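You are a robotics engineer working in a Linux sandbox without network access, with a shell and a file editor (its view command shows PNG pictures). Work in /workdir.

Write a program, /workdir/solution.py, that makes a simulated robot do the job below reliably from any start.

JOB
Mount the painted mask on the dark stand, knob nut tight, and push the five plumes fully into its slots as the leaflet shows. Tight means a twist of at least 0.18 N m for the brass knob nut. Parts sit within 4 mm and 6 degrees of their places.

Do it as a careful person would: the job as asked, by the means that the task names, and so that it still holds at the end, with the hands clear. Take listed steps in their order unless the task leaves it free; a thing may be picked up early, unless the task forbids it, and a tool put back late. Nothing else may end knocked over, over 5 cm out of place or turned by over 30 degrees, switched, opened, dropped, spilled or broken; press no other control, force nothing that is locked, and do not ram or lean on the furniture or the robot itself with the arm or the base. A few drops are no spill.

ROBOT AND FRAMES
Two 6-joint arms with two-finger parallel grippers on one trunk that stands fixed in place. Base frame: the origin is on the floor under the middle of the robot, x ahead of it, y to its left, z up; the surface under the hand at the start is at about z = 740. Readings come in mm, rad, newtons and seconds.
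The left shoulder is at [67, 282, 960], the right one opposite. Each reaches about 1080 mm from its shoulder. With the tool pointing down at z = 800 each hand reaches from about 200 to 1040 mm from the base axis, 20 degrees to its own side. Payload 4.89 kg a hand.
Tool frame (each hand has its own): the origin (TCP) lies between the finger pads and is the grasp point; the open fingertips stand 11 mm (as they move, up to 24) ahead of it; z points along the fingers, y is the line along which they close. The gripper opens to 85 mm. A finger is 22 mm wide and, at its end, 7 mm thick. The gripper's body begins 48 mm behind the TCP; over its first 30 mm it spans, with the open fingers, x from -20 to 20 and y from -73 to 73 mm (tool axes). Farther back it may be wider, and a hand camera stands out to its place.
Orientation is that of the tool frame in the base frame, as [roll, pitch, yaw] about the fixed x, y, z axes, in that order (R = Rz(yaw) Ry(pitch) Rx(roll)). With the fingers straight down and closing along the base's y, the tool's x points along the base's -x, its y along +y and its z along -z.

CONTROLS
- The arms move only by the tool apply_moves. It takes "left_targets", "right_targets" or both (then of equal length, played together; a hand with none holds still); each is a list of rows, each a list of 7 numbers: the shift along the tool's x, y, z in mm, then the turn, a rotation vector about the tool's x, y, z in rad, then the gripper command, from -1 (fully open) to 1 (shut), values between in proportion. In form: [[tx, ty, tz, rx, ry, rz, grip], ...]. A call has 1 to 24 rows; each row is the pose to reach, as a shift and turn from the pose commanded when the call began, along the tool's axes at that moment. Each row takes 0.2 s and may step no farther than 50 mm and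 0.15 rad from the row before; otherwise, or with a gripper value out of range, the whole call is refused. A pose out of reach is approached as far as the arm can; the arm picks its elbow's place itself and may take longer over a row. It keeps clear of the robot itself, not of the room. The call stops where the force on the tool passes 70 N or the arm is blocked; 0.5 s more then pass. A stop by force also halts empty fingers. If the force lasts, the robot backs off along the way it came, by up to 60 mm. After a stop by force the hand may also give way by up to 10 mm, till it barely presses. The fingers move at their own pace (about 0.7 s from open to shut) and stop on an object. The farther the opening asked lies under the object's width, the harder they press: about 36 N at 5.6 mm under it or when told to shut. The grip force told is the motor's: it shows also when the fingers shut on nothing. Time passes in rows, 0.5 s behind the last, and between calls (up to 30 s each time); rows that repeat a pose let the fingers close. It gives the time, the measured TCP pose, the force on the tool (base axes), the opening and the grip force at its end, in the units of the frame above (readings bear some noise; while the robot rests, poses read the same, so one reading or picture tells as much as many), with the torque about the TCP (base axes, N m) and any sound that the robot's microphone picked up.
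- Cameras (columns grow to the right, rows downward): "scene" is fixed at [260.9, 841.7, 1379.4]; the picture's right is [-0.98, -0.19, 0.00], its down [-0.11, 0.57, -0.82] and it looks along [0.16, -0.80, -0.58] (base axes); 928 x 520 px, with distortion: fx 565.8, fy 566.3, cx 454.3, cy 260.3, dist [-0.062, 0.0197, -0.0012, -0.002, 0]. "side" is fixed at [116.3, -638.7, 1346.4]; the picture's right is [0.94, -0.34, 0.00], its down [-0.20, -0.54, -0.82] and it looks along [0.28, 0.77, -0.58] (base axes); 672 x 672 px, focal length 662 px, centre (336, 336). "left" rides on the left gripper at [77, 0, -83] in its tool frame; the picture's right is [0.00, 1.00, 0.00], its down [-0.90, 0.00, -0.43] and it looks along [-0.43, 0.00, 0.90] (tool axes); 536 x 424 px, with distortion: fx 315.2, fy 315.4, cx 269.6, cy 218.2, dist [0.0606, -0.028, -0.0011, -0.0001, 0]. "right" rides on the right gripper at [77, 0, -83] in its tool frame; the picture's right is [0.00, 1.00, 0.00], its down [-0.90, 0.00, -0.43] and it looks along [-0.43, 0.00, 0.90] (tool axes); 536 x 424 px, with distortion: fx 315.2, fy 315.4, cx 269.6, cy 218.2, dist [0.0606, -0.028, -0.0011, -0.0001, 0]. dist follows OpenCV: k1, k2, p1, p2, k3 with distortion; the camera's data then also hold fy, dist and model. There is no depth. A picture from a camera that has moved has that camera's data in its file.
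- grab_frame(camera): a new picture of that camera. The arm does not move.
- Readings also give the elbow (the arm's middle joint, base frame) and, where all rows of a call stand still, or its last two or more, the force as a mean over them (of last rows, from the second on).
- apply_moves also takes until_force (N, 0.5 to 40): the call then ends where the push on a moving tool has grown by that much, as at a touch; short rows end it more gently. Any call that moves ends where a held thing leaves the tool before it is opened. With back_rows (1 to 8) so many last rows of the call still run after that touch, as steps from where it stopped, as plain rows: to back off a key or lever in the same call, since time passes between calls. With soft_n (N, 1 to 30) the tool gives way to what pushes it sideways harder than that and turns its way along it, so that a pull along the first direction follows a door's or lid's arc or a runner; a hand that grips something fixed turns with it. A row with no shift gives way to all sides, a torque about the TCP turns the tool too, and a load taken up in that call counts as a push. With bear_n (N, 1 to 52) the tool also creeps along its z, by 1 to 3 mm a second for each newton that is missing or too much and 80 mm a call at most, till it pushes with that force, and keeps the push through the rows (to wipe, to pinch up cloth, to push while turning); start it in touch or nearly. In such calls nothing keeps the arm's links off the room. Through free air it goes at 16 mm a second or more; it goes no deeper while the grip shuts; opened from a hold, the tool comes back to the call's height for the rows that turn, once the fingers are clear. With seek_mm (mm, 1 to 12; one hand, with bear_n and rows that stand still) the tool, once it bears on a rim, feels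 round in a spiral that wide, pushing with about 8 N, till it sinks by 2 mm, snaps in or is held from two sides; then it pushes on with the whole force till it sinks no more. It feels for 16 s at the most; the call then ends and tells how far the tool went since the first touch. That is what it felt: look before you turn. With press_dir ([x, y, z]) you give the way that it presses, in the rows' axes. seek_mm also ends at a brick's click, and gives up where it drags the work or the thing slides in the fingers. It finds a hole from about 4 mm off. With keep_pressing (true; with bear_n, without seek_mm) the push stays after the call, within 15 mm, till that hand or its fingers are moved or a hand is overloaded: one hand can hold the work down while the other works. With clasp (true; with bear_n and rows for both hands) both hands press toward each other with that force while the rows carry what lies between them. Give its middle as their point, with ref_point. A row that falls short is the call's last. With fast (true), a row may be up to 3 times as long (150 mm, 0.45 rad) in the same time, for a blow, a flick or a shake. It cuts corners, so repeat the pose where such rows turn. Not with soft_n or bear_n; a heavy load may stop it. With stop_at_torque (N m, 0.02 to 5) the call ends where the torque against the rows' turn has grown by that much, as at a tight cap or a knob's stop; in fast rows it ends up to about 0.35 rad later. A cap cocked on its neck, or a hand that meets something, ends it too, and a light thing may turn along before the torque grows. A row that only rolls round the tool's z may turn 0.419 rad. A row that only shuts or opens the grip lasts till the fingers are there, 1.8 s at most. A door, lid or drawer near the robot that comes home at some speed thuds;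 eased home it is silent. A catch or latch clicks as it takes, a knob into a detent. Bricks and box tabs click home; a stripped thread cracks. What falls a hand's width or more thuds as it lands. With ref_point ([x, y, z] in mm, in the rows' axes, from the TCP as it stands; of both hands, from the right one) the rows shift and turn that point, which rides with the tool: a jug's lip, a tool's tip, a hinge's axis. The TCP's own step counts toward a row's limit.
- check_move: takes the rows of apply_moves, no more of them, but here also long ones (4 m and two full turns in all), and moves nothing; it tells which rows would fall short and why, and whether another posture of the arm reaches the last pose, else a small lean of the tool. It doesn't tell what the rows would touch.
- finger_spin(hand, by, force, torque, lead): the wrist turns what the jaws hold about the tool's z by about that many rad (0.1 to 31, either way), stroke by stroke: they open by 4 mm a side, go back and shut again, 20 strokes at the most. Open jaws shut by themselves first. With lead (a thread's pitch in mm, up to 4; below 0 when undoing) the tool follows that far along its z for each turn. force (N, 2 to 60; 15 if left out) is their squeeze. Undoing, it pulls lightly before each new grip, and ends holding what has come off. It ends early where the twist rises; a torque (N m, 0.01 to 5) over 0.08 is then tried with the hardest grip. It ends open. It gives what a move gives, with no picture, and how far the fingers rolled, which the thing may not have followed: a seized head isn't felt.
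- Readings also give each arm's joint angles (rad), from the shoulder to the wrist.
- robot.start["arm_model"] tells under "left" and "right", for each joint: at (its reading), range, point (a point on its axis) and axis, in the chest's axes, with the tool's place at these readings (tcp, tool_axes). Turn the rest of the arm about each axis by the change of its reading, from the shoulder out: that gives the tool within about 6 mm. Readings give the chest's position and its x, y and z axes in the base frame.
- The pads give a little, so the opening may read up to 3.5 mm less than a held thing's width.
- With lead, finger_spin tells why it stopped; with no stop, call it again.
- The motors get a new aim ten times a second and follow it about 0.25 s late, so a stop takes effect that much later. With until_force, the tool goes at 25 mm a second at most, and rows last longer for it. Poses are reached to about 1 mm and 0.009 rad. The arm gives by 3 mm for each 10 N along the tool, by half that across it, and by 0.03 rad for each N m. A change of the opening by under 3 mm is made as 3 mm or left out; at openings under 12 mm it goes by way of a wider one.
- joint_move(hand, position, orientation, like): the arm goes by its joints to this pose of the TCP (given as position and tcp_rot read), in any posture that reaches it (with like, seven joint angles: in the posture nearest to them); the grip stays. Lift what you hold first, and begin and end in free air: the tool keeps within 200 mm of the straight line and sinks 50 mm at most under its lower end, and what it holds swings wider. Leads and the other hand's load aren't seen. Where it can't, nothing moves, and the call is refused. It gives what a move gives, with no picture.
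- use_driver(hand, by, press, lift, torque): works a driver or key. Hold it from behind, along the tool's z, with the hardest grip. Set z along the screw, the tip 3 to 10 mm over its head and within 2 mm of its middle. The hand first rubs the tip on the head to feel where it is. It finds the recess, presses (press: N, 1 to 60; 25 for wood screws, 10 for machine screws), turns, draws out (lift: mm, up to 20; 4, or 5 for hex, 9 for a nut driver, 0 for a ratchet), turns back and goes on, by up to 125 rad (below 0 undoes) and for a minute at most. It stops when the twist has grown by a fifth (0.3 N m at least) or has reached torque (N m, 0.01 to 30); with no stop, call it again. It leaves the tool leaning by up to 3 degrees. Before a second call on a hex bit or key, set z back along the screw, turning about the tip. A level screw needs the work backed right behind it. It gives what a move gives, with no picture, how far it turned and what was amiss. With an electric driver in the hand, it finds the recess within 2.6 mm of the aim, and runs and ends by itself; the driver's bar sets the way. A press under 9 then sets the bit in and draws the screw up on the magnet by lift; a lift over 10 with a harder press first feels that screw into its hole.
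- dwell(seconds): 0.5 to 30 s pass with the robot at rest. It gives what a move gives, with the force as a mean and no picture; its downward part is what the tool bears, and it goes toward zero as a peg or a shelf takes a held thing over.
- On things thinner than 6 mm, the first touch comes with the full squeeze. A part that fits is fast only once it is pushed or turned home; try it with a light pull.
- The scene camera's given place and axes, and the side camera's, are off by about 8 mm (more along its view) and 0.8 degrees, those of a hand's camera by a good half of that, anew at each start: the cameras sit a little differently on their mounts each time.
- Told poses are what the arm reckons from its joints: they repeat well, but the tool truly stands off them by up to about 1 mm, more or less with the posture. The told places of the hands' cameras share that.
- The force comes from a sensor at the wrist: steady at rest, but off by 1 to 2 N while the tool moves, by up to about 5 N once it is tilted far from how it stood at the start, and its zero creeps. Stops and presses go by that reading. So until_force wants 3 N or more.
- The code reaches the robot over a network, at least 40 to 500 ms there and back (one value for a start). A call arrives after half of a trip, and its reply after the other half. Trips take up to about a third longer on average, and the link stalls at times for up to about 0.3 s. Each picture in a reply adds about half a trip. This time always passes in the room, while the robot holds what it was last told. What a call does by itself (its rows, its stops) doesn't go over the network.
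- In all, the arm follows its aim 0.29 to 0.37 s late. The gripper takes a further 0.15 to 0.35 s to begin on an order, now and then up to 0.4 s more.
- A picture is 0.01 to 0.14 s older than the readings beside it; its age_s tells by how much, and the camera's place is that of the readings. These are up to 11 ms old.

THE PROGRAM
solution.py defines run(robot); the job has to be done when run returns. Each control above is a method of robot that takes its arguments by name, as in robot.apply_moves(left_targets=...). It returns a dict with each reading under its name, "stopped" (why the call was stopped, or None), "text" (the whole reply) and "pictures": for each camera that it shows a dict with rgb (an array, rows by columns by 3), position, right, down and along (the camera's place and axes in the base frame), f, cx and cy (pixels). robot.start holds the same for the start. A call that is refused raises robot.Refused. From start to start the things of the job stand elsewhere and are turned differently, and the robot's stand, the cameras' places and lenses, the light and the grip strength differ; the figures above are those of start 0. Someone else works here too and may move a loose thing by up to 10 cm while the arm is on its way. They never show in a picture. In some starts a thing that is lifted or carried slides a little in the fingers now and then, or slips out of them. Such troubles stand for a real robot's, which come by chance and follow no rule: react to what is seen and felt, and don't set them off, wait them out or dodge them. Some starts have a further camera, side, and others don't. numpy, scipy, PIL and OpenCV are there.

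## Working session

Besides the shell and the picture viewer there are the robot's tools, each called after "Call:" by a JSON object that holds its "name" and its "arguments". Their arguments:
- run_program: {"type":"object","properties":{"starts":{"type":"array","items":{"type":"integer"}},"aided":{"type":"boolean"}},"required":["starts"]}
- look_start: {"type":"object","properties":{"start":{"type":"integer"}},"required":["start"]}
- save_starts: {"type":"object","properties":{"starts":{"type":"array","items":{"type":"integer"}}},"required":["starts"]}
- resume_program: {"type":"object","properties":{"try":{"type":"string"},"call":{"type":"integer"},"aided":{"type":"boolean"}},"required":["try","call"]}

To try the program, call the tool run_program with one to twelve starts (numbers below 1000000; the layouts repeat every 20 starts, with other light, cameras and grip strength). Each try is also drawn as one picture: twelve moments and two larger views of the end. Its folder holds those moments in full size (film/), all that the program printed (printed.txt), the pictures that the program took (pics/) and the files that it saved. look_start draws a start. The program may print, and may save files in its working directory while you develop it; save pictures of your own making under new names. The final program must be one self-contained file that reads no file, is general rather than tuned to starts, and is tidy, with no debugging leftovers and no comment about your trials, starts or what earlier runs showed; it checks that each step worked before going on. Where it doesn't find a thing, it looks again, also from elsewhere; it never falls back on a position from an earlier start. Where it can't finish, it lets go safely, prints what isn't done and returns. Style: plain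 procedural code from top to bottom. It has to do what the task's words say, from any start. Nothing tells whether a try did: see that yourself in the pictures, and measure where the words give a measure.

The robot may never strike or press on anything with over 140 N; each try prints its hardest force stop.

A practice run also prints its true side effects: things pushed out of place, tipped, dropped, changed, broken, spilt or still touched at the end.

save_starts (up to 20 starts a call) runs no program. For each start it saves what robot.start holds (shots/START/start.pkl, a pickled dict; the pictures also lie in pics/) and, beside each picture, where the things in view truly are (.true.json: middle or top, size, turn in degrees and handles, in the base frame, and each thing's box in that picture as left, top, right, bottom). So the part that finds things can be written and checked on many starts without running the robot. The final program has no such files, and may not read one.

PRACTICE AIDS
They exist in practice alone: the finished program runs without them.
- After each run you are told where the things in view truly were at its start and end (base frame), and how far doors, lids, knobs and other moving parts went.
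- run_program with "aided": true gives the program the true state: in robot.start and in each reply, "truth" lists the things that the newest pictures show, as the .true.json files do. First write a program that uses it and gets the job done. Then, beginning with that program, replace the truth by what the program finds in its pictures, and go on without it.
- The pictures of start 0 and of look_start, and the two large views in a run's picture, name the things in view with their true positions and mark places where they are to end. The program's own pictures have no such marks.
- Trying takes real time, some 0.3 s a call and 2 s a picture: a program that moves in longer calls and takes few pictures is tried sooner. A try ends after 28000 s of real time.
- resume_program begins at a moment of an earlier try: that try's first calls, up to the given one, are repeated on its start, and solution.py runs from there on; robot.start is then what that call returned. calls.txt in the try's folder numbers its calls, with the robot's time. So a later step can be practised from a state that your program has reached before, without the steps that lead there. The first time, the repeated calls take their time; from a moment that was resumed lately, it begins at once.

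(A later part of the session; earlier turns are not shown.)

```bash
cd /workdir && sed -n 1,520p solution.py
```

```text
"""Mount the painted mask on its stand, tighten the knob nut and push in the five plumes.

Lengths are in mm and poses are 4 x 4 matrices. The file reads from top to bottom: frames,
shapes, arm motion, vision, handling, and last the steps of the leaflet.
"""
import re

import cv2
import numpy as np
from scipy.sparse.csgraph import dijkstra
from scipy.spatial.distance import cdist
from scipy.spatial.transform import Rotation

TABLE_Z = 740.0
BOARD_Z = TABLE_Z + 9
HANDS = ("left", "right")
OTHER = {"left": "right", "right": "left"}
X, Y, Z = np.eye(3)

state = {}   # the robot, its last readings, and what each hand was told and holds
things = {}  # name -> pose in the base frame, of all that has been found


class Trouble(Exception):
    """A step did not go as planned."""


# ---------------------------------------------------------------- frames

def length(v):
    return np.linalg.norm(v, axis=-1)


def unit(v):
    return np.asarray(v, float) / (length(v)[..., None] + 1e-12)


def rows_of(*columns):
    """Stacks numbers or arrays as the last axis."""
    return np.stack(np.broadcast_arrays(*columns), -1).astype(float)


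def grid(*values):
    """All combinations of the values, as one flat array for each."""
    return [a.ravel().astype(float) for a in np.meshgrid(*values, indexing="ij")]


def frame(position, axes=np.eye(3)):
    position = np.asarray(position, float)
    pose = np.zeros(np.broadcast_shapes(position.shape[:-1], axes.shape[:-2]) + (4, 4))
    pose[..., :3, :3], pose[..., :3, 3], pose[..., 3, 3] = axes, position, 1
    return pose


def shift(x, y, z):
    return frame(rows_of(x, y, z))


def nudge(six):
    """The pose for a shift and a rotation vector."""
    six = np.asarray(six, float)
    return frame(six[..., :3], Rotation.from_rotvec(six[..., 3:]).as_matrix())


def as_six(pose):
    return np.concatenate([spot(pose), Rotation.from_matrix(pose[..., :3, :3]).as_rotvec()], -1)


def turn(axis, degrees):
    return frame([0, 0, 0], Rotation.from_rotvec(np.radians(degrees)[..., None] * axis).as_matrix())


def pointing(position, z, x):
    """The pose with this z axis, and its x axis as near to x as can be."""
    z = unit(z)
    y = unit(np.cross(z, x))
    return frame(position, rows_of(np.cross(y, z), y, z))


def spot(pose):
    return pose[..., :3, 3]


def inverse(pose):
    return np.linalg.inv(pose)


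def rotate(pose, vectors):
    return vectors @ np.swapaxes(pose[..., :3, :3], -1, -2)


def apply(pose, points):
    return rotate(pose, points) + pose[..., None, :3, 3]


def angle_between(a, b):
    """The turn from one pose to another, in degrees."""
    trace = (a[..., :3, :3] * b[..., :3, :3]).sum((-1, -2))
    return np.degrees(np.arccos(np.clip((trace - 1) / 2, -1, 1)))


def tilt(pose):
    return np.degrees(np.arccos(np.clip(pose[..., 2, 2], -1, 1)))


def heading(pose):
    return np.degrees(np.arctan2(pose[..., 1, 0], pose[..., 0, 0]))


# ---------------------------------------------------------------- what is known of the things

def kind_of(name):
    return name.split()[0]


def holder_of(name):
    return next((hand for hand in HANDS if state["held"][hand] == name), None)


def levelled(mask):
    """A seated mask's pose without the droop that the play on the peg allows."""
    return frame(spot(mask) + 8 * (mask[:3, 2] - Z)) @ turn(Z, heading(mask))


def locate(name, pose):
    """Notes where a thing is. All that is joined to the mask goes with it, though the stand stays upright."""
    things[name] = pose
    if holder_of(name):
        state["in hand"][holder_of(name)] = inverse(state["tool"][holder_of(name)]) @ pose
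    if name == "mask":
        for other, joint in state["joined"].items():
            things[other] = (levelled(pose) if other == "stand" else pose) @ joint


def forget(name):
    """Forgets where a thing is, and all that is joined to it."""
    assembly = ["mask", *state["joined"]]
    for one in assembly if name in assembly else [name]:
        state["last seen"][one] = things.pop(one)
    if holder_of(name):
        state["held"][holder_of(name)] = None


def lose(name, why):
    forget(name)
    raise Trouble(f"the {name} {why}")


# ---------------------------------------------------------------- solid shapes
# Stand, rest, holder and nut have their origin in the middle of their foot, the board in the
# middle of its top and the leaflet in the middle of its lower edge. The mask has it under its
# hub and faces -x. A plume has it where the tang leaves the ferrule, with z toward its tip and
# x across its vane.

PLUME_LENGTH = {"purple": 120.0, "pink": 108.0, "yellow": 94.0}
TANG = 20.0
FERRULE = 18.0
SLOTS = ((0, "purple"), (22, "pink"), (-22, "pink"), (44, "yellow"), (-44, "yellow"))
STAND_SEAT = 112.0
STUD_TOP = 144.0
REST_SEAT = 80.5
SHELL_END = 94.5
HUB_WIDTH = 26.0
HUB_HEIGHT = 20.0
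NUT_SEAT = shift(0, 0, HUB_HEIGHT)
NUT_WIDTH = 28.0
NUT_HEIGHT = 19.0
LEAFLET_LEAN = 36.0
CAMERA_MOUNT = pointing([77, 0, -83], [-0.4305, 0, 0.9026], Y)


def slot_frame(angle):
    """Where a plume that is home sits in the mask."""
    return shift(-47, 0, -20.5) @ turn(X, angle) @ shift(0, 0, 52.5) @ turn(Z, 90)


def shell_point(y, z, depth=0.0):
    """A point in the middle of the mask's curved shell, or so far behind it."""
    outward = rows_of(-np.sqrt(111.3 ** 2 - y ** 2), y, 0)
    return rows_of(46, 0, z) + outward - depth * unit(outward)


def shell_top(y):
    return np.interp(abs(y), [0, 5, 10, 15, 20, 30, 45, 60, 70, 80, 90, SHELL_END],
                     [35.3, 29.7, 25.9, 23.2, 21.1, 19.8, 19.3, 20.4, 22.1, 24.5, 29.2, 31.9])


def shell_bottom(y):
    return np.interp(abs(y), [0, 15, 30, 50, 60, 70, 80, 87, SHELL_END],
                     [-49.4, -46.7, -52.9, -60, -57.5, -52.5, -42.9, -31.2, -27])


def vane_outline(colour):
    """Heights along a plume, and the half width of its vane there."""
    share = np.array([0, 0.08, 0.2, 0.36, 0.52, 0.64, 0.76, 0.88, 1])
    half = np.array([5.7, 9.2, 12.3, 15.0, 16.5, 15.7, 13.2, 9.2, 0])
    return FERRULE + share * (PLUME_LENGTH[colour] - FERRULE), half


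def box(x, y, z, pose=np.eye(4)):
    """A box from its three spans, as its pose and half sizes."""
    spans = np.array([x, y, z], float)
    return pose @ frame(spans.mean(1)), np.ptp(spans, axis=1) / 2


def bar(a, b, across, half_across, half_thick):
    a, b = np.array(a, float), np.array(b, float)
    return pointing((a + b) / 2, b - a, across), np.array([half_across, half_thick, length(b - a) / 2])


def drum(radius, z, count=4):
    """Boxes that together fill an upright cylinder."""
    a, b = radius * np.cos(np.pi / 2 / count), radius * np.sin(np.pi / 2 / count)
    return [box((-a, a), (-b, b), z, turn(Z, 180 * k / count)) for k in range(count)]


def placed(pose, boxes):
    return [(pose @ own, half) for own, half in boxes]


def plume_boxes(colour):
    z, half = vane_outline(colour)
    half = (half[:-1] + half[1:]) / 2
    return [box((-3.6, 3.6), (-1.6, 1.6), (-TANG, 0)), box((-7, 7), (-6, 6), (0, 14)),
            box((-6, 6), (-3, 3), (14, FERRULE))] + [
        box((-w, w), (-1.3, 1.3), (low, high)) for low, high, w in zip(z, z[1:], half)]


def mask_boxes():
    boxes = [box((-13, 13), (-13, 13), (0, HUB_HEIGHT)), box((-64, -13), (-11, 11), (0, 7)),
             box((-76, -65), (-5, 5), (-54, -25)), box((-54.5, -52), (-28, 28), (0, 20))]
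    boxes += [box((-7, 7), (-5, 5), (-23, 0), slot_frame(angle)) for angle, _ in SLOTS]
    ends = np.array([4, 14, 28, 42, 56, 68, 78, 87, 94.5])
    ends = np.concatenate([-ends[::-1], ends])
    for a, b in zip(ends, ends[1:]):
        top, bottom = shell_top((a + b) / 2), shell_bottom((a + b) / 2)
        middle = (top + bottom) / 2
        boxes.append(bar(shell_point(a, middle), shell_point(b, middle), Z, top - middle - 1, 1.2))
    return boxes


SOLID = {
    "board": [box((-160, 160), (-400, 400), (-9, 0))],
    "leaflet": [box((0, 8), (-212, 212), (0, 330), turn(Y, LEAFLET_LEAN)),
                box((60, 195), (-212, 212), (0, 80))],
    "holder": [box((-35, 35), (-118, 118), (0, 26))],
    "rest": [box((-62, 31), (-50, 50), (0, 14)), box((-5, 5), (-5, 5), (REST_SEAT, 105))]
    + drum(11, (14, REST_SEAT), 3),
    "stand": drum(62, (0, 15), 8) + drum(38, (13, 19)) + drum(10, (19, 104), 3)
    + drum(13, (104, STAND_SEAT), 3) + drum(3, (128, STUD_TOP), 2)
    + [box((-5, 5), (-5, 5), (STAND_SEAT, 128))],
    "nut": drum(14, (0, 16), 6) + drum(11.5, (16, NUT_HEIGHT)),
    "mask": mask_boxes(),
    **{colour: plume_boxes(colour) for colour in PLUME_LENGTH},
}
TABLE = box((180, 1400), (-2000, 1000), (TABLE_Z - 60, TABLE_Z))
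TRUNK = [box((-150, 175), (-560, 560), (600, 810)), box((-190, 10), (-60, 60), (600, 2000))]


def fingertip(opening):
    """How far the fingertips stand ahead of the TCP."""
    return np.sqrt(57.5 ** 2 - (opening / 2 - 5.7) ** 2) - 33.05


def finger_boxes(opening):
    tip, inner = fingertip(opening), opening / 2
    boxes = []
    for side in (1, -1):
        boxes += [box((-11, 11), (side * inner, side * (inner + 7)), (tip - 37.5, tip)),
                  box((-8, 8), (side * (inner + 5), side * (inner + 12)), (tip - 40, tip - 7)),
                  bar((0, side * (inner + 8), tip - 11), (0, side * (inner + 28), tip - 47), X, 10, 4)]
    return boxes


def body_boxes(opening):
    """The gripper behind its fingers, with the hand camera."""
    tip, inner = fingertip(opening), opening / 2
    boxes = [box((-20, 20), (-25, 25), (-62, -48)), box((-20, 20), (-40, 40), (-100, -62)),
             box((-36, 36), (-36, 36), (-205, -97)), box((-57, -30), (-18, 18), (-126, -84)),
             bar((35, 0, -120), (75, 0, -102), Y, 8, 7), box((-18, 18), (-15, 15), (-29, 1), CAMERA_MOUNT)]
    for side in (1, -1):
        knuckle, elbow = (0, side * (inner + 7.5), tip - 44.5), (0, side * (inner + 25.5), tip - 51)
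        boxes += [box((-19, 19), (side * (inner + 1), side * (inner + 14)), (tip - 51, tip - 38)),
                  box((-14, 14), (side * (inner + 14), side * (inner + 32)), (tip - 58, tip - 43)),
                  bar(knuckle, (0, side * 13.2, -77.5), X, 19, 6),
                  bar(elbow, (0, side * (58 + opening / 14), -72 - opening / 4), X, 14, 8)]
    return boxes


def balls_in(boxes, corners=True):
    """Spheres (x, y, z, radius) that fill the boxes."""
    balls = []
    for pose, half in boxes:
        radius = half.min()
        counts = np.ceil(2 * (half - radius) / max(1.4 * radius, 6)).astype(int) + 1
        middles = grid(*[np.linspace(-h, h, n) for h, n in zip(half - radius, counts)])
        balls.append(rows_of(*apply(pose, rows_of(*middles)).T, radius))
        if corners:
            balls.append(rows_of(*apply(pose, rows_of(*grid(*zip(-half, half)))).T, 0))
    return np.concatenate(balls)


def box_distance(points, half):
    outside = np.abs(points) - half
    return length(np.maximum(outside, 0)) + np.minimum(outside.max(-1), 0)


def gap(poses, balls, boxes, far=40.0):
    """For each pose, the least distance from the spheres that ride on it to the boxes."""
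    least = np.full(len(poses), far)
    middle = (balls[:, :3].min(0, keepdims=True) + balls[:, :3].max(0)) / 2
    reach = (length(balls[:, :3] - middle) + balls[:, 3]).max()
    for pose, half in boxes:
        local = inverse(pose) @ poses
        near = (box_distance(apply(local, middle)[:, 0], half) - reach < least) & (least > -12)
        if near.any():
            distance = box_distance(apply(local[near], balls[:, :3]), half) - balls[:, 3]
            least[near] = np.minimum(least[near], distance.min(1))
    return least


BALLS = {kind: balls_in(SOLID[kind]) for kind in ("mask", "nut", *PLUME_LENGTH)}


# ---------------------------------------------------------------- the arms

UPPER_ARM, FOREARM, ARM_OFFSET, WRIST_LINK, TOOL_LINK = 425.0, 392.0, 134.0, 100.0, 242.0
REAL_JOINTS = [0, 1, 3, 4, 5, 6]
SIDE = {"left": 1, "right": -1}
TOOL_DOWN = turn(Y, 180)
SAFE_Z = BOARD_Z + 330


def reading(hand, what):
    return np.array(state["reply"][f"{hand}_{what}"], float)


def tool_pose(hand):
    return state["tool"][hand]


def joints_now(hand):
    return reading(hand, "joint angles")[REAL_JOINTS]


def opening_now(hand):
    return float(np.clip(reading(hand, "width"), 0, 86))


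def arm_layout(hand, joints):
    """For rows of joint angles: the tool's poses, and the links as (from, to, radius)."""
    side, base = SIDE[hand], state["base"][hand]
    pan, lean, bend, pitch, swing, roll = joints.T[:, :, None]
    out = np.cos(pan) * X - side * np.sin(pan) * Y
    inward = -side * np.cross(Z, out)
    elbow = base + UPPER_ARM * (np.sin(lean) * out + np.cos(lean) * Z)
    wrist = elbow + FOREARM * (np.sin(lean + bend) * out + np.cos(lean + bend) * Z)
    dip = lean + bend - pitch
    link = np.cos(dip) * out - np.sin(dip) * Z
    along = np.cos(swing) * inward - np.sin(swing) * (np.sin(dip) * out + np.cos(dip) * Z)
    across = side * np.sin(roll) * np.cross(along, link) - np.cos(roll) * link
    corner = wrist + ARM_OFFSET * inward
    head = corner + WRIST_LINK * link
    links = [(base + 0 * out, base + 138 * inward, 68), (base + 138 * inward, elbow + 138 * inward, 58),
             (elbow + 138 * inward, elbow, 64), (elbow, wrist, 48), (wrist - 15 * inward, corner, 46),
             (corner - 20 * link, head, 46), (head - 20 * along, head + 60 * along, 46)]
    return pointing(head + TOOL_LINK * along, along, across), links


def link_balls(links):
    """Middles (pose, ball, 3) and radii of spheres along the links."""
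    middles, radii = [], []
    for a, b, radius in links:
        for share in np.linspace(0, 1, int(length(b - a).max() / 45) + 2):
            middles.append(a + share * (b - a))
            radii.append(radius)
    return np.stack(middles, 1), np.array(radii, float)


def solve_joints(hand, poses):
    """Joint angles for tool poses, elbow up, and how far (rad) they stay from any limit."""
    side, along, across = SIDE[hand], poses[:, :3, 2], poses[:, :3, 0]
    head = spot(poses) - TOOL_LINK * along - state["base"][hand]
    radius = np.maximum(length(head[:, :2]), ARM_OFFSET)
    bearing = np.arctan2(head[:, 1], head[:, 0]) + side * np.arcsin(ARM_OFFSET / radius)
    out = rows_of(np.cos(bearing), np.sin(bearing), 0)
    swing = np.arccos(np.clip(-side * (along * np.cross(Z, out)).sum(1), -1, 1))
    dip = np.arctan2(-(along * out).sum(1), -along[:, 2])
    link = np.cos(dip)[:, None] * out - np.sin(dip)[:, None] * Z
    ahead, up = ((head - WRIST_LINK * link) * out).sum(1), (head - WRIST_LINK * link)[:, 2]
    cosine = (ahead ** 2 + up ** 2 - UPPER_ARM ** 2 - FOREARM ** 2) / (2 * UPPER_ARM * FOREARM)
    bend = np.arccos(np.clip(cosine, -1, 1))
    lean = np.arctan2(ahead, up) - np.arctan2(FOREARM * np.sin(bend), UPPER_ARM + FOREARM * np.cos(bend))
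    roll = np.arctan2(side * (across * np.cross(along, link)).sum(1), -(across * link).sum(1))
    joints = rows_of(-side * bearing, lean, bend, lean + bend - dip, swing, roll)
    low, high = state["range"][hand].T
    spare = np.minimum(joints - low, high - joints).min(1)
    return joints, np.min([spare, swing - 0.3, 2.75 - swing, bend - 0.35, 2.78 - bend, (radius - 190) / 200], 0)


def hand_boxes(hand, pose=None):
    opening = opening_now(hand)
    return placed(tool_pose(hand) if pose is None else pose, finger_boxes(opening) + body_boxes(opening))


def thing_boxes(names):
    return [one for name in names for one in placed(things[name], SOLID[kind_of(name)])]


def clearance(hand, joints, opening=None, ignore=(), partner=None):
    """Room (mm) left round fingers and load; the bulkier parts must leave more than that.

    The other hand counts where it is, or else in each of the partner's poses.
    """
    opening = opening_now(hand) if opening is None else opening
    load, other = state["held"][hand], OTHER[hand]
    poses, links = arm_layout(hand, joints)
    middles, radii = link_balls(links[2:])
    boxes = TRUNK + [TABLE] + thing_boxes(name for name in things if name not in (load, *ignore))
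    room = np.full(len(joints), 40.0)
    bulk = np.array([[0, 0, 0, 45], [0, 0, -70, 70], [0, 0, -130, 50], [82, 0, -96, 28]], float)
    bulk_middles = apply(poses, bulk[:, :3])
    for pose in [tool_pose(other)] if partner is None else partner:
        boxes += hand_boxes(other, pose)
        theirs, their_radii = link_balls(arm_layout(other, solve_joints(other, pose[None])[0])[1])
        ours = np.concatenate([middles, bulk_middles], 1)
        apart = (cdist(ours.reshape(-1, 3), theirs[0]) - their_radii).min(1).reshape(len(joints), -1)
        room = np.minimum(room, (apart - np.r_[radii, bulk[:, 3]]).min(1) - 20)
    upper, upper_radii = link_balls(links[:4])
    folded = length(bulk_middles[:, :, None] - upper[:, None]) - upper_radii - bulk[:, 3:]
    room = np.minimum(room, folded.min((1, 2)))
    for pose, half in boxes:
        if cdist(middles.reshape(-1, 3), spot(pose)[None]).min() < length(half) + 120:
            room = np.minimum(room, (box_distance(apply(inverse(pose), middles), half) - radii).min(1) - 12)
    room = np.minimum(room, gap(poses, balls_in(body_boxes(opening), corners=False), boxes, 46.0) - 6)
    room = np.minimum(room, gap(poses, balls_in(finger_boxes(opening)), boxes))
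    if load and load not in ignore:
        room = np.minimum(room, gap(poses @ state["in hand"][hand], BALLS[kind_of(load)], boxes))
    return room


def note(reply):
    """Takes in new readings; what the hands hold rides along with them."""
    state["reply"] = reply
    for hand, name in state["held"].items():
        axes = Rotation.from_euler("xyz", reading(hand, "tcp_rot")).as_matrix()
        state["tool"][hand] = frame(reading(hand, "position"), axes)
        if name:
            things[name] = tool_pose(hand) @ state["in hand"][hand]


def play(hand, poses, **options):
    """Moves through the poses, one a row. Tells whether the move was stopped on its way."""
    grip = float(np.clip(1 - state["opening"][hand] / 42.5, -1, 1))
    while len(poses):
        rows = as_six(inverse(state["aim"][hand]) @ poses[:24])
        rows = rows[np.cumsum(length(rows[:, 3:]) > 1.5) == 0]
        targets = [row + [grip] for row in rows.tolist()]
        note(state["robot"].apply_moves(**{f"{hand}_targets": targets}, **options))
        stopped = state["reply"]["stopped"]
        state["aim"][hand] = tool_pose(hand) if stopped or "bear_n" in options else poses[len(rows) - 1]
        for one, name in state["held"].items():
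            if name and (f"({one} hand): the held thing left" in (stopped or "") or opening_now(one) < 0.5):
                lose(name, "slipped out of the fingers")
        if stopped:
            return True
        poses = poses[len(rows):]
    return False


def set_opening(hand, opening):
    if opening != state["opening"][hand]:
        state["opening"][hand] = opening
        play(hand, state["aim"][hand][None])


def straight(start, goal, step, step_degrees):
    """Poses from one to another, the first left out."""
    count = max(length(spot(goal) - spot(start)) / step, angle_between(start, goal) / step_degrees)
    shares = np.linspace(0, 1, int(count) + 2)[1:, None]
    return start @ nudge(shares * as_six(inverse(start) @ goal))


def slide(hand, goal, force=8.0, step=20.0):
    """Goes slowly and straight. Tells whether it met that much force on the way."""
    return play(hand, straight(state["aim"][hand], goal, step, 5), until_force=force)


def swing_path(hand, start, goal):
    """Close poses along a straight line, turned as the joints would turn them; None if too far."""
    ends = solve_joints(hand, np.array([start, goal]))[0]
    count = max(length(spot(goal) - spot(start)) / 12, np.abs(ends[1] - ends[0]).sum() / 0.06)
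    shares = np.linspace(0, 1, int(count) + 2)[:, None]
    poses = arm_layout(hand, ends[0] + shares * (ends[1] - ends[0]))[0]
    poses[:, :3, 3] = spot(start) + shares * (spot(goal) - spot(start))
    joints, spare = solve_joints(hand, poses)
    if spare.min() < min(0.02, spare[0] - 0.01) or np.abs(np.diff(joints, axis=0)).max() > 0.2:
        return None
    return poses


def room_at(hand, pose, **scene):
    return clearance(hand, solve_joints(hand, pose[None])[0], **scene)[0]


def free_leg(hand, ends, rooms, margin):
    """Close poses between two ends that keep the margin, or near an end as much room as it has; else None."""
    poses = swing_path(hand, *ends)
    if poses is None:
        return None
    joints, steps = solve_joints(hand, poses)[0], np.arange(len(poses))
    needed = np.minimum(margin, np.minimum(rooms[0] + steps, max(rooms[1], 0) + steps[::-1]) - 2)
    free = all((clearance(hand, joints[part]) >= needed[part]).all() for part in (np.s_[1::6], np.s_[:]))
    return poses if free else None


def plan_route(hand, goal, margin, detours):
    """Legs of a short and free way to the goal, or None. It runs high, if need be by earlier or random stops."""
    ends, random = np.array([state["aim"][hand], goal]), state["random"]
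    all_known = all(name in things for name in ("leaflet", "stand", "mask"))
```

```bash
cd /workdir && sed -n 520,1040p solution.py
```

```text
    all_known = all(name in things for name in ("leaflet", "stand", "mask"))
    high = BOARD_Z + 190 if all_known else SAFE_Z
    raised = [shift(0, 0, z - pose[2, 3]) @ pose for pose in ends for z in high + np.array([0, 50, 110, 180])
              if z > pose[2, 3] + 15]
    far = np.geomspace(90, 15, detours)[:, None]
    aside = (frame(far[..., None] * random.normal([0, 0.7 * SIDE[hand], 0.6], 1, (detours, 1, 3))) @ ends
             @ shift(0, 0, -far * random.uniform(0, 1.5, (detours, 1)))).reshape(-1, 4, 4)
    aside[::5, :3, :3] = TOOL_DOWN[:3, :3]
    stops = np.array([*ends, *raised, *ends @ shift(0, 0, -60), parking(hand), *state["trail"][hand][-8:], *aside])
    joints, spare = solve_joints(hand, stops)
    rooms = clearance(hand, joints)
    usable = (rooms > margin) & (spare > 0.05) | (np.arange(len(stops)) < 2)
    stops, joints, rooms = stops[usable], joints[usable], rooms[usable]
    low = stops[:, 2, 3] < high - 16
    low_run = (low | low[:, None]) * np.maximum(cdist(stops[:, :2, 3], stops[:, :2, 3]) - 40, 0)
    cost = 80 + cdist(spot(stops), spot(stops)) + 100 * cdist(joints, joints) + low_run * (5 if all_known else 50)
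    legs = {}
    for _ in range(40 + 4 * detours):
        onward, route = dijkstra(cost, indices=1, return_predecessors=True)[1], [0]
        while route[-1] > 1 or len(route) == 1:
            route.append(onward[route[-1]])
        if route[-1] != 1:
            break
        for a, b in zip(route, route[1:]):
            if (a, b) not in legs:
                legs[a, b] = free_leg(hand, stops[[a, b]], rooms[[a, b]], margin)
            if legs[a, b] is None:
                cost[a, b] = cost[b, a] = np.inf
                cost[[a, b]] += 40
                break
        else:
            return [legs[pair] for pair in zip(route, route[1:])]
    return None


def thin_out(poses, step):
    """Keeps as few of the close poses as the length of a row allows, with a soft start and end."""
    kept = [0]
    for k in range(2, len(poses)):
        share = 0.55 if len(kept) == 1 or k > len(poses) - 3 else 1
        last = poses[kept[-1]]
        if length(spot(poses[k] - last)) > share * step or angle_between(last, poses[k]) > share * 7.5:
            kept.append(k - 1)
    return poses[kept[1:] + [-1]]


def is_idle(hand):
    return not state["held"][hand] and state["pressing"] != hand


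def out_of_the_way(hand):
    """Where a hand will be while the other one works, as that one's partner."""
    return [parking(hand) if is_idle(hand) else tool_pose(hand)]


def way_to(hand, goal, margin=14.0):
    """Legs of a way through free air, or None. Sends the other arm aside if it is in the way."""
    other = OTHER[hand]
    may_yield = is_idle(other) and not is_parked(other)
    crowded = may_yield and room_at(hand, goal) < min(room_at(hand, goal, partner=[]), margin)
    legs = None if crowded else plan_route(hand, goal, margin, 0)
    if legs is None and may_yield:
        follow(other, plan_route(other, parking(other), margin, 30) or [])
    return legs or plan_route(hand, goal, margin, 30) or plan_route(hand, goal, margin / 3, 60)


def travel(hand, goal):
    legs = way_to(hand, goal)
    if legs is None:
        raise Trouble(f"the {hand} arm finds no free way")
    follow(hand, legs)


def follow(hand, legs):
    for leg in legs:
        state["trail"][hand].append(leg[0])
        if play(hand, thin_out(leg, 37 if state["held"][hand] else 49)):
            raise Trouble(f"the {hand} arm was stopped on its way")
        drift = as_six(inverse(state["aim"][hand]) @ tool_pose(hand))
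        if length(drift[:3]) > 9 or length(drift[3:]) > 0.06:
            state["aim"][hand] = tool_pose(hand)
            raise Trouble(f"the {hand} arm fell short of its aim")
        state["aim"][hand] = state["aim"][hand] @ nudge(0.2 * drift)


def parking(hand):
    return shift(430, 540 * SIDE[hand], SAFE_Z) @ TOOL_DOWN


def is_parked(hand):
    return length(spot(tool_pose(hand) - parking(hand))) < 10


def park(hand):
    if not is_parked(hand):
        travel(hand, parking(hand))


def park_loads():
    for hand in HANDS:
        if state["held"][hand]:
            park(hand)


def joint_effort(hand, joints):
    return np.abs(joints - joints_now(hand)).max(-1)


def awkwardness(hand, tools):
    """A cost for tool poses that lean, most of all where the wrist crosses to the other arm's side."""
    return ((180 - tilt(tools)) / 55) ** 2 - SIDE[hand] * spot(tools @ shift(0, 0, -TOOL_LINK))[..., 1] / 400


def easiest(hand, goals, cost, margin, openings):
    """The cheapest goal in reach that leaves so much room at each of the openings, or None."""
    joints, spare = solve_joints(hand, goals)
    order = np.argsort(cost + 0.25 * joint_effort(hand, joints) + 2 * ramp(spare, 0.4, 0.08))
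    order = order[spare[order] > 0.08]
    for batch in np.array_split(order, len(order) // 24 + 1):
        for opening in openings:
            if len(batch):
                batch = batch[clearance(hand, joints[batch], opening, partner=out_of_the_way(OTHER[hand])) >= margin]
        if len(batch):
            return goals[batch[0]]
    return None


def travel_to_any(hand, goals, cost, margin, openings):
    """Goes to the easiest of the goals that a way leads to. Tells whether there was one."""
    for _ in range(4):
        goal = easiest(hand, goals, cost, margin, openings)
        if goal is None:
            break
        legs = way_to(hand, goal)
        if legs:
            follow(hand, legs)
            return True
        cost = cost + 4 * ramp(length(spot(goals - goal)) + angle_between(goals, goal), 250, 0)
    return False


def wake_up(robot):
    things.clear()
    model, chest = robot.start["arm_model"], np.array(robot.start["chest position"])
    state.update({
        "robot": robot, "random": np.random.default_rng(0), "setbacks": 0, "misses": 0, "checked": False,
        "base": {hand: chest + model[hand]["point"][0] for hand in HANDS},
        "range": {hand: np.array(model[hand]["range"])[REAL_JOINTS] for hand in HANDS},
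        "tool": {}, "opening": dict.fromkeys(HANDS, 85), "held": dict.fromkeys(HANDS), "in hand": {},
        "grip": {}, "pressing": None, "joined": {}, "last seen": {}, "trail": {hand: [] for hand in HANDS},
        "camera": {hand: {"mount": CAMERA_MOUNT, "told": [], "gain": np.ones(3)} for hand in HANDS},
    })
    note(robot.start)
    state["aim"] = dict(state["tool"])


# ---------------------------------------------------------------- how the things look
# Each thing has a mesh of painted four-sided faces. Faces painted "mat" or "ground" are a margin
# of what it stands on.

def loft(rings, paints):
    """The faces between rings of points, and their paints."""
    beside = np.roll(rings, -1, 1)
    quads = np.stack([rings[:-1], beside[:-1], beside[1:], rings[1:]], 2)
    return quads.reshape(-1, 4, 3), np.broadcast_to(paints, quads.shape[:2]).ravel()


def pile(sections, paints, pose=np.eye(4)):
    """Faces over rectangles given as (z, half x, half y)."""
    rings = np.array([[(a, b, z), (-a, b, z), (-a, -b, z), (a, -b, z)] for z, a, b in sections], float)
    return loft(apply(pose, rings), np.array(paints.split())[:, None])


def lathe(sections, paints, sides=24):
    """Faces over circles given as (z, radius)."""
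    angles = np.arange(sides) * 2 * np.pi / sides
    rings = np.array([rows_of(r * np.cos(angles), r * np.sin(angles), z) for z, r in sections])
    return loft(rings, np.array(paints.split())[:, None])


def slab(one, paints):
    pose, (a, b, c) = one
    return pile([(-c, a, 0), (-c, a, b), (c, a, b), (c, a, 0)], paints, pose)


def block(a, b, height, pose=np.eye(4)):
    """A wooden block of these half sizes that stands on the mat."""
    sections = [(0, a + 15, b + 15), (0, a, b), (height, a, b), (height, a - 1, b - 1), (height, a - 1, 0)]
    return pile(sections, "mat wood wood wood", pose)


def shell_faces():
    ends = np.array([0, 5, 10, 17, 24, 32, 42, 52, 61, 70, 79, 87, SHELL_END - 1.2, SHELL_END])
    ends, rings, paints = np.r_[-ends[:0:-1], ends], [], []
    for y in ends:
        low, high = shell_bottom(y), shell_top(y)
        eye = np.interp(abs(y), [17, 61, SHELL_END], [-25, -16, -12])
        wide = np.interp(abs(y), [17, 24, 32, 42, 52, 61], [0, 5.5, 9.3, 10, 7, 0])
        brow = np.interp(abs(y), [0, 10, 17, 70, SHELL_END], [-18, -7, -4, -2.5, 2])
        crown = min(np.interp(abs(y), [0, 17, 24, 52, 61, 87], [-7, 7, 9, 10, 13, 30]), high - 2.3)
        front = [low, low + 2.5, low + 8, eye - wide, eye + wide, brow, crown, high - 2.3, high]
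        rings.append([shell_point(y, z, -1.15 if abs(y) < SHELL_END else 1.1) for z in front]
                     + [shell_point(y, z, 1.15) for z in (high, low)])
    for y in abs(ends[1:] + ends[:-1]) / 2:
        paints.append(f"gold purple white any white gold {'pink' if y < 10 else 'purple'} gold gold white gold".split())
    paints[0] = paints[-1] = ["gold"] * 11
    return loft(np.array(rings), np.array(paints))


def mask_faces():
    socket = [(-23, 6.7, 0), (-23, 6.7, 4.8), (0, 6.7, 4.8), (-3, 4.6, 2.7), (-20, 4.6, 2.7)]
    hub = [(0, 5.3, 5.3), (0, 13, 13), (HUB_HEIGHT, 13, 13), (HUB_HEIGHT, 5.3, 5.3), (0, 5.3, 5.3)]
    return [shell_faces(), pile(hub, "wood"), slab(box((-62, -13), (-11, 11), (0, 7)), "wood")] + [
        pile(socket, "gold gold gold any", slot_frame(angle)) for angle, _ in SLOTS]


def plume_faces(colour):
    vane = [(z, half, 1.3) for z, half in zip(*vane_outline(colour))]
    return [pile([(-TANG, 1.9, 0), (-TANG, 1.9, 1.5), (-17, 3.55, 1.5), (0, 3.55, 1.5)], "wood"),
            pile([(0, 7.1, 0), (0, 7.1, 5.9), (13, 7.1, 5.9), (FERRULE, 5.4, 1.4), (FERRULE, 5.4, 0)], "gold"),
            pile(vane, "gold" if colour == "yellow" else colour)]


def pad_faces(opening, tool=np.eye(4)):
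    faces = []
    for side in (0, 180):
        pose = tool @ turn(Z, side) @ shift(0, opening / 2, fingertip(opening))
        outline = [(-37.4, 0), (-37.4, 10.9), (-5, 10.9), (-3.1, 10.6), (-1.5, 9.6), (0, 6.5), (0, 0)]
        for middle, half, paint in ((0.75, 0.65, "black"), (4.05, 2.65, "steel")):
            faces.append(pile([(z, a, half) for z, a in outline], paint, pose @ shift(0, middle, 0)))
    return faces


def triangles_of(quads):
    triangles = np.concatenate([quads[:, :3], quads[:, [0, 2, 3]]])
    return triangles[length(np.cross(*(triangles[:, 1:] - triangles[:, :1]).swapaxes(0, 1))) > 0.1]


def hidden(eye, points, triangles, slack=0.6):
    """Which points lie more than so far behind one of the triangles, as seen from the eye."""
    corners, rays = triangles - eye, points - eye
    corners = corners[np.linalg.det(corners) < -1e-3]
    rays = (rays - slack * unit(rays)).astype(np.float32)
    a, b, c = np.linalg.inv(corners).transpose(2, 0, 1).astype(np.float32) @ rays.T
    return ((a >= 0) & (b >= 0) & (c >= 0) & (a + b + c > 1)).any(0)


def edge_samples(quads, normals, paints, spacing):
    """Points along the edges of a mesh, each with the edge's direction and its two faces."""
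    sides, found = {}, []
    for face, quad in enumerate(quads):
        for a, b in zip(quad, np.roll(quad, -1, 0)):
            sides[tuple(np.r_[a, b].round(3))] = face
    random = np.random.default_rng(0)
    for key, face in sides.items():
        a, b, other = np.array(key[:3]), np.array(key[3:]), sides.get(key[3:] + key[:3], -1)
        if other > face and (normals[face] @ normals[other] < 0.999 or paints[face] != paints[other]):
            count = int(length(b - a) / spacing + random.random())
            found += [(a + (b - a) * (k + 0.5) / count, unit(b - a), (face, other)) for k in range(count)]
    return [np.array(column) for column in zip(*found)]


def mesh_of(faces, dots, spacing):
    """A mesh with so many dots on its skin, and samples along its edges."""
    quads, names = [np.concatenate(column) for column in zip(*faces)]
    normals = np.cross(quads[:, 2] - quads[:, 0], quads[:, 3] - quads[:, 1]) / 2
    quads, names, normals = [a[length(normals) > 0.01] for a in (quads, names, normals)]
    palette, paints = np.unique(names, return_inverse=True)
    areas, normals, triangles = length(normals), unit(normals), triangles_of(quads)
    counter = np.arange(dots) + 0.5
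    on = np.searchsorted(np.cumsum(areas), counter * areas.sum() / dots)
    u, v = (counter * 0.7549 % 1)[:, None], (counter * 0.5698 % 1)[:, None]
    a, b, c, d = quads[on].swapaxes(0, 1)
    skin = (a + u * (b - a)) * (1 - v) + (d + u * (c - d)) * v
    shown = np.array([np.maximum(normals[on] @ way, 0) * ~hidden(2000 * way, skin, triangles) for way in WAYS])
    points, along, sides = edge_samples(quads, normals, paints, spacing)
    return {"quads": quads, "paints": paints, "palette": palette.tolist(), "triangles": triangles,
            "skin": skin, "skin paints": paints[on], "skin normals": normals[on], "shown": shown * areas.sum() / dots,
            "edges": points, "along": along, "normals": normals[sides], "edge paints": paints[sides]}


WAYS = unit([way for way in rows_of(*grid(*[[-1, -0.4, 0, 0.4, 1]] * 3)) if abs(way).max() == 1])
PEG = pile([(STAND_SEAT, 4.9, 0), (STAND_SEAT, 4.9, 4.9), (128, 4.9, 4.9), (131, 3, 3), (131, 3, 0)], "gold")
STUD = lathe([(131, 3), (143, 3), (STUD_TOP, 2.1), (STUD_TOP, 0)], "gold", 16)
MESH = {
    "peg": mesh_of([PEG], 1, 0.8),
    "stud": mesh_of([STUD], 1, 0.8),
    "board": mesh_of([pile([(-9, 185, 425), (-9, 160, 400), (0, 160, 400), (0, 90, 330)], "wood any mat")], 500, 8),
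    "leaflet": mesh_of([slab(SOLID["leaflet"][0], "white")], 900, 12),
    "holder": mesh_of([block(35, 118, 26)], 350, 4),
    "rest": mesh_of([block(46, 50, 14, shift(-15.5, 0, 0)),
                     lathe([(14, 8.5), (72, 8.5), (REST_SEAT, 12), (REST_SEAT, 0)], "wood", 12),
                     slab(box((-5, 5), (-5, 5), (REST_SEAT, 101)), "wood")], 350, 3),
    "stand": mesh_of([lathe([(0, 75), (0, 62), (11.9, 62), (15, 55), (18, 17), (30, 10), (98, 7.5), (108, 13),
                             (STAND_SEAT, 13), (STAND_SEAT, 0)], "ground" + " dark" * 8, 30), PEG, STUD], 400, 1.5),
    "nut": mesh_of([lathe([(0, 0), (0, 3), (0, 11.7), (2.4, 13.9), (15.2, 13.9), (17.3, 12), (NUT_HEIGHT, 0)],
                          "black" + " gold" * 5)], 400, 1.5),
    "mask": mesh_of(mask_faces(), 900, 2.5),
    **{colour: mesh_of(plume_faces(colour), 320, 1.5) for colour in PLUME_LENGTH},
}


# ---------------------------------------------------------------- pictures

MAT_COLOUR = np.array([111.0, 124.0, 126.0])


def robot_boxes(hand):
    """The parts of the robot that may show in this hand's camera."""
    links = {one: arm_layout(one, joints_now(one)[None])[1] for one in HANDS}
    boxes = hand_boxes("left") + hand_boxes("right")
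    for a, b, radius in links[hand][:4] + links[OTHER[hand]]:
        ends = np.linspace(a[0], b[0], int(length(b - a)[0] / 110) + 2)
        boxes += [bar(*pair, X + Y, radius, radius) for pair in zip(ends, ends[1:])]
    return boxes


def view_of(hand, picture):
    """A hand camera's picture without distortion, and how the arms stood for it."""
    lens = np.array([[picture["f"], 0, picture["cx"]], [0, picture.get("fy", picture["f"]), picture["cy"]], Z])
    size = picture["rgb"].shape[1::-1]
    maps = cv2.initUndistortRectifyMap(lens, np.array(picture.get("dist", np.zeros(5))), None, lens, size, cv2.CV_32F)
    image = cv2.remap(np.asarray(picture["rgb"]), *maps, cv2.INTER_CUBIC, borderMode=cv2.BORDER_REPLICATE)
    camera = state["camera"][hand]
    image = image * camera["gain"].astype(np.float32)
    return {"hand": hand, "image": image, "paints": paint_maps(image), "lens": lens, "size": np.array(size),
            "pose": tool_pose(hand) @ camera["mount"], "opening": opening_now(hand), "robot": robot_boxes(hand)}


def project(view, points):
    """Pixels and depths of points in the base frame."""
    local = apply(inverse(view["pose"]), points) @ view["lens"].T
    return local[..., :2] / np.maximum(local[..., 2:], 5), local[..., 2]


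def inside(view, pixels, border=0):
    return ((pixels >= border) & (pixels <= view["size"] - 1 - border)).all(-1)


def sample(image, pixels):
    return cv2.remap(image, pixels.astype(np.float32), None, cv2.INTER_LINEAR, borderMode=cv2.BORDER_REPLICATE)


def mat_colour(image):
    """The commonest greyish colour in a picture, and the share of the picture that has it."""
    colours = cv2.resize(image, None, fx=0.2, fy=0.2, interpolation=cv2.INTER_AREA).reshape(-1, 3) + 1
    shades = rows_of(*(colours[:, ::2] / colours[:, 1:2]).T, np.log(colours[:, 1]) / 6)
    warmth = colours[:, 0] / colours[:, 2]
    greyish = np.flatnonzero((warmth > 0.7) & (warmth < 1.25) & (colours[:, 1] > 60))[::10]
    if not len(greyish):
        return MAT_COLOUR, 0
    alike = cdist(shades[greyish], shades) < 0.03
    alike = alike[np.argmax(alike.sum(1) / warmth[greyish] ** 3)]
    return colours[alike].mean(0), alike.mean()


def ramp(values, zero, one):
    return np.clip((values - zero) / (one - zero), 0, 1)


def paint_maps(image):
    """For each paint: how much each pixel looks like it, from 0 to 255."""
    hue, rich, light = cv2.split(cv2.cvtColor(cv2.GaussianBlur(image, (0, 0), 0.7), cv2.COLOR_RGB2HSV))
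    hue = (hue + 130) % 360 - 130
    warm = ramp(hue, 18, 26) * ramp(hue, 75, 62)
    golden = ramp(rich + 0.02 * np.minimum(hue - 38, 8), 0.44, 0.58)
    mat = ramp(hue, 80, 130) * ramp(hue, 225, 210) * ramp(rich, 0.02, 0.06)
    wood = warm * (1 - golden) * ramp(rich, 0.12, 0.22) * ramp(light, 40, 70)
    paints = {
        "mat": mat, "wood": wood, "ground": np.maximum(mat, wood), "gold": warm * golden,
        "pink": ramp(hue, -65, -50) * ramp(hue, 12, -2) * ramp(rich, 0.18, 0.28) * ramp(light, 45, 70),
        "purple": ramp(hue, -122, -110) * ramp(hue, -50, -70) * ramp(rich, 0.12, 0.24),
        "dark": ramp(hue, -125, -95) * ramp(hue, 34, 26) * ramp(light * (1 + 1.5 * rich), 165, 135),
        "white": ramp(rich, 0.32, 0.2) * ramp(light, 35, 60) * (1 - mat * ramp(rich, 0.04, 0.08)),
        "black": ramp(light, 80, 55), "steel": ramp(light, 45, 75) * ramp(rich, 0.3, 0.2),
        "any": np.full_like(mat, 0.5),
    }
    return {name: (255 * share).astype(np.uint8) for name, share in paints.items()}


def likeness(view, paint):
    return view["paints"][paint] * np.float32(1 / 255)


# ---------------------------------------------------------------- fitting a mesh to edges

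def drawn_edges(view, mesh, pose, covers):
    """The edge samples that should show in a view, and which of their two faces do."""
    eye = spot(inverse(pose) @ view["pose"])
    facing = (mesh["normals"] * unit(eye - mesh["edges"])[:, None]).sum(-1) > 0.03
    sharp = (mesh["normals"].prod(1).sum(-1) < 0.85) | (np.ptp(mesh["edge paints"], axis=1) > 0)
    pixels, depth = project(view, apply(pose, mesh["edges"]))
    chosen = np.flatnonzero(facing.any(1) & (sharp | ~facing.all(1)) & inside(view, pixels, 4) & (depth > 30))
    chosen = chosen[~hidden(eye, mesh["edges"][chosen], mesh["triangles"])]
    chosen = chosen[~hidden(spot(view["pose"]), apply(pose, mesh["edges"][chosen]), covers, 4)]
    return chosen, facing[chosen]


def edge_profiles(view, mesh, pose, covers, offsets):
    """For each edge sample that shows: the edges found across it, and how it moves with the pose."""
    chosen, facing = drawn_edges(view, mesh, pose, covers)
    if not len(chosen):
        return np.zeros((0, len(offsets))), np.zeros((0, 6)), np.zeros(0), chosen
    points = mesh["edges"][chosen]
    pixels, depth = project(view, apply(pose, points))
    along = project(view, apply(pose, points + mesh["along"][chosen]))[0] - pixels
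    across = unit(along)[:, ::-1] * [1, -1]
    moved = project(view, apply(pose @ nudge(np.eye(6) / 1000), points))[0] - pixels
    slopes = 1000 * (moved * across).sum(-1).T
    lines = pixels[:, None] + offsets[:, None] * across[:, None]
    image = np.log(cv2.GaussianBlur(view["image"], (0, 0), 0.5) + 80)
    step = sum(way * sample(image, lines + (0.6 * way * across + k * unit(along))[:, None])
               for way in (1, -1) for k in (-1.2, 0, 1.2))
    step = (length(step) / 3).astype(np.float32)
    found = step / (step + 0.06) * (step / (cv2.dilate(step, np.ones((1, 5))) + 1e-6)) ** 3
    paints = np.array([sample(likeness(view, paint), lines) for paint in mesh["palette"]])
    for side, way in enumerate((3, -3)):
        own = paints[mesh["edge paints"][chosen, side], np.arange(len(chosen))]
        fits = (0.25 + 0.75 * np.roll(own, -way, 1)) * (1 - 0.4 * np.roll(own, way, 1))
        found *= np.where(facing[:, side, None], fits, 1) ** (1 / facing.sum(1, keepdims=True))
    return found, slopes, length(along) * np.sqrt(depth / 150) / 2, chosen


def best_shift(found, slopes, weights, offsets, spread):
    """Searches widely for the change of pose that puts most edge samples on edges."""
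    random = state["random"]
    some = random.permutation(len(found))[:500]
    found, slopes, weights = found[some], slopes[some], weights[some] * weights.sum() / weights[some].sum()
    pool = random.normal(0, 1.3 * spread, (1500, 6))
    pool[0] = 0
    for width in (3, 2.4, 1.8, 1.4, 1, 0.8, 0.6, 0.6):
        wide = cv2.GaussianBlur(found, (31, 1), 2 * width) * 2 * width
        columns = np.clip(2 * (pool @ slopes.T - offsets[0]) + 0.5, 0, len(offsets) - 1).astype(int)
        score = wide[np.arange(len(wide)), columns] @ weights - ((pool / spread) ** 2).sum(1) / 2
        best = pool[np.argsort(-score)[:int(25 * width)]]
        stiffness = 2 * slopes.T @ slopes / len(slopes) / width ** 2 + np.diag(4 / spread ** 2)
        jitter = random.normal(size=(800, 6)) @ np.linalg.inv(np.linalg.cholesky(stiffness))
        pool = np.concatenate([best, random.choice(best, 800) + jitter * random.random((800, 1))])
    return best[0]


def fit_edges(sights, pose, spread, reach=12):
    """Moves a pose, by about its spread, till the mesh lies on the edges in the views.

    Sights are (view, mesh, covering triangles). Gives the pose and how well the edges fit.
    """
    spread, start = np.array(spread, float), pose
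    for span in (reach, reach / 2, 3):
        offsets = np.arange(-span - 2, span + 2.1, 0.5, dtype=np.float32)
        parts = [edge_profiles(view, mesh, pose, covers, offsets) for view, mesh, covers in sights]
        found, slopes, weights, _ = [np.concatenate(column) for column in zip(*parts)]
        if len(found) < 12:
            return start, 0.0
        found[:, :3] = found[:, -3:] = 0
        so_far = as_six(inverse(start) @ pose)
        six = best_shift(found, slopes, weights, offsets, spread * span / reach) if span > 3 else np.zeros(6)
        for _ in range(8):
            misses = offsets - (slopes @ six)[:, None].astype(np.float32)
            near = found * np.exp(-np.minimum(misses ** 2 / 1.5, 40))
            pull = near.sum(1) + 1e-9
            trust = 0.5 * weights * pull ** 2 / (pull ** 2 + 0.2)
            wanted = 1.3 * (near * misses).sum(1) / pull
            six = six + np.linalg.solve(slopes.T * trust @ slopes + np.diag(spread ** -2),
                                        slopes.T @ (trust * wanted) - (so_far + six) / spread ** 2)
        pose = pose @ nudge(six)
    return pose, near.max(1) @ weights / weights.sum()


def best_fit(sights, starts, spread, reach):
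    return max((fit_edges(sights, start, spread, reach) for start in starts), key=lambda one: one[1])


def fit_mount(views):
    """Where a hand camera truly sits, from how it sees the finger pads."""
    sights = [(dict(view, pose=np.eye(4)), mesh_of(pad_faces(view["opening"], inverse(CAMERA_MOUNT)), 1, 0.8),
               np.zeros((0, 3, 3))) for view in views]
    starts = shift(*grid([-3, 3], [-6, 0, 6], [-14, -7, 0, 7, 14]))
    error, fit = best_fit(sights, starts, [3, 3, 5, 0.005, 0.005, 0.005], 36)
    return CAMERA_MOUNT @ inverse(error), fit


def sights_of(name, views):
    """The views of a thing, each with its mesh and the triangles that may cover it."""
    mesh = MESH[kind_of(name)]
    if holder_of(name) and kind_of(name) in PLUME_LENGTH:
        squashed = 1 - 0.1 * abs(state["in hand"][holder_of(name)][1, :3])
        mesh = dict(mesh, **{key: mesh[key] * squashed for key in ("triangles", "skin", "edges")})
    others = [apply(pose, MESH[kind_of(other)]["triangles"]) for other, pose in things.items()
              if other not in (name, "board")]
    return [(view, mesh, np.concatenate(others + [triangles_of(box_quads(view["robot"]))])) for view in views]


# ---------------------------------------------------------------- searching by colour

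KEY_PAINT = {"board": "mat", "leaflet": "white", "stand": "dark", "holder": "wood", "rest": "wood",
             "mask": "gold", "nut": "gold", "yellow": "gold", "pink": "pink", "purple": "purple"}
UPRIGHT = ("board", "leaflet", "stand", "holder", "rest")


def painted(view, polygons, grow):
    """The pixels that polygons in the base frame cover, and so many more round them."""
    canvas = np.zeros(view["size"][::-1], np.uint8)
    pixels, depth = project(view, polygons)
    for corners in pixels[(depth.max(1) > 25) & (depth.min(1) > -20)]:
        cv2.fillConvexPoly(canvas, cv2.convexHull(corners.round().astype(np.int32)), 1)
    return cv2.dilate(canvas, None, iterations=grow)


def box_quads(boxes):
    return np.concatenate([slab(one, "any")[0] for one in boxes])


def evidence(view, name):
    """For each paint of a thing: from -1 to 1, how much a pixel speaks for it and for nothing else."""
    explained = np.zeros(view["size"][::-1], np.float32)
    unseen = painted(view, box_quads(view["robot"]), 3)
    for other, pose in things.items():
        mesh = MESH[kind_of(other)]
        if other == name:
            continue
        if other == "leaflet":
```

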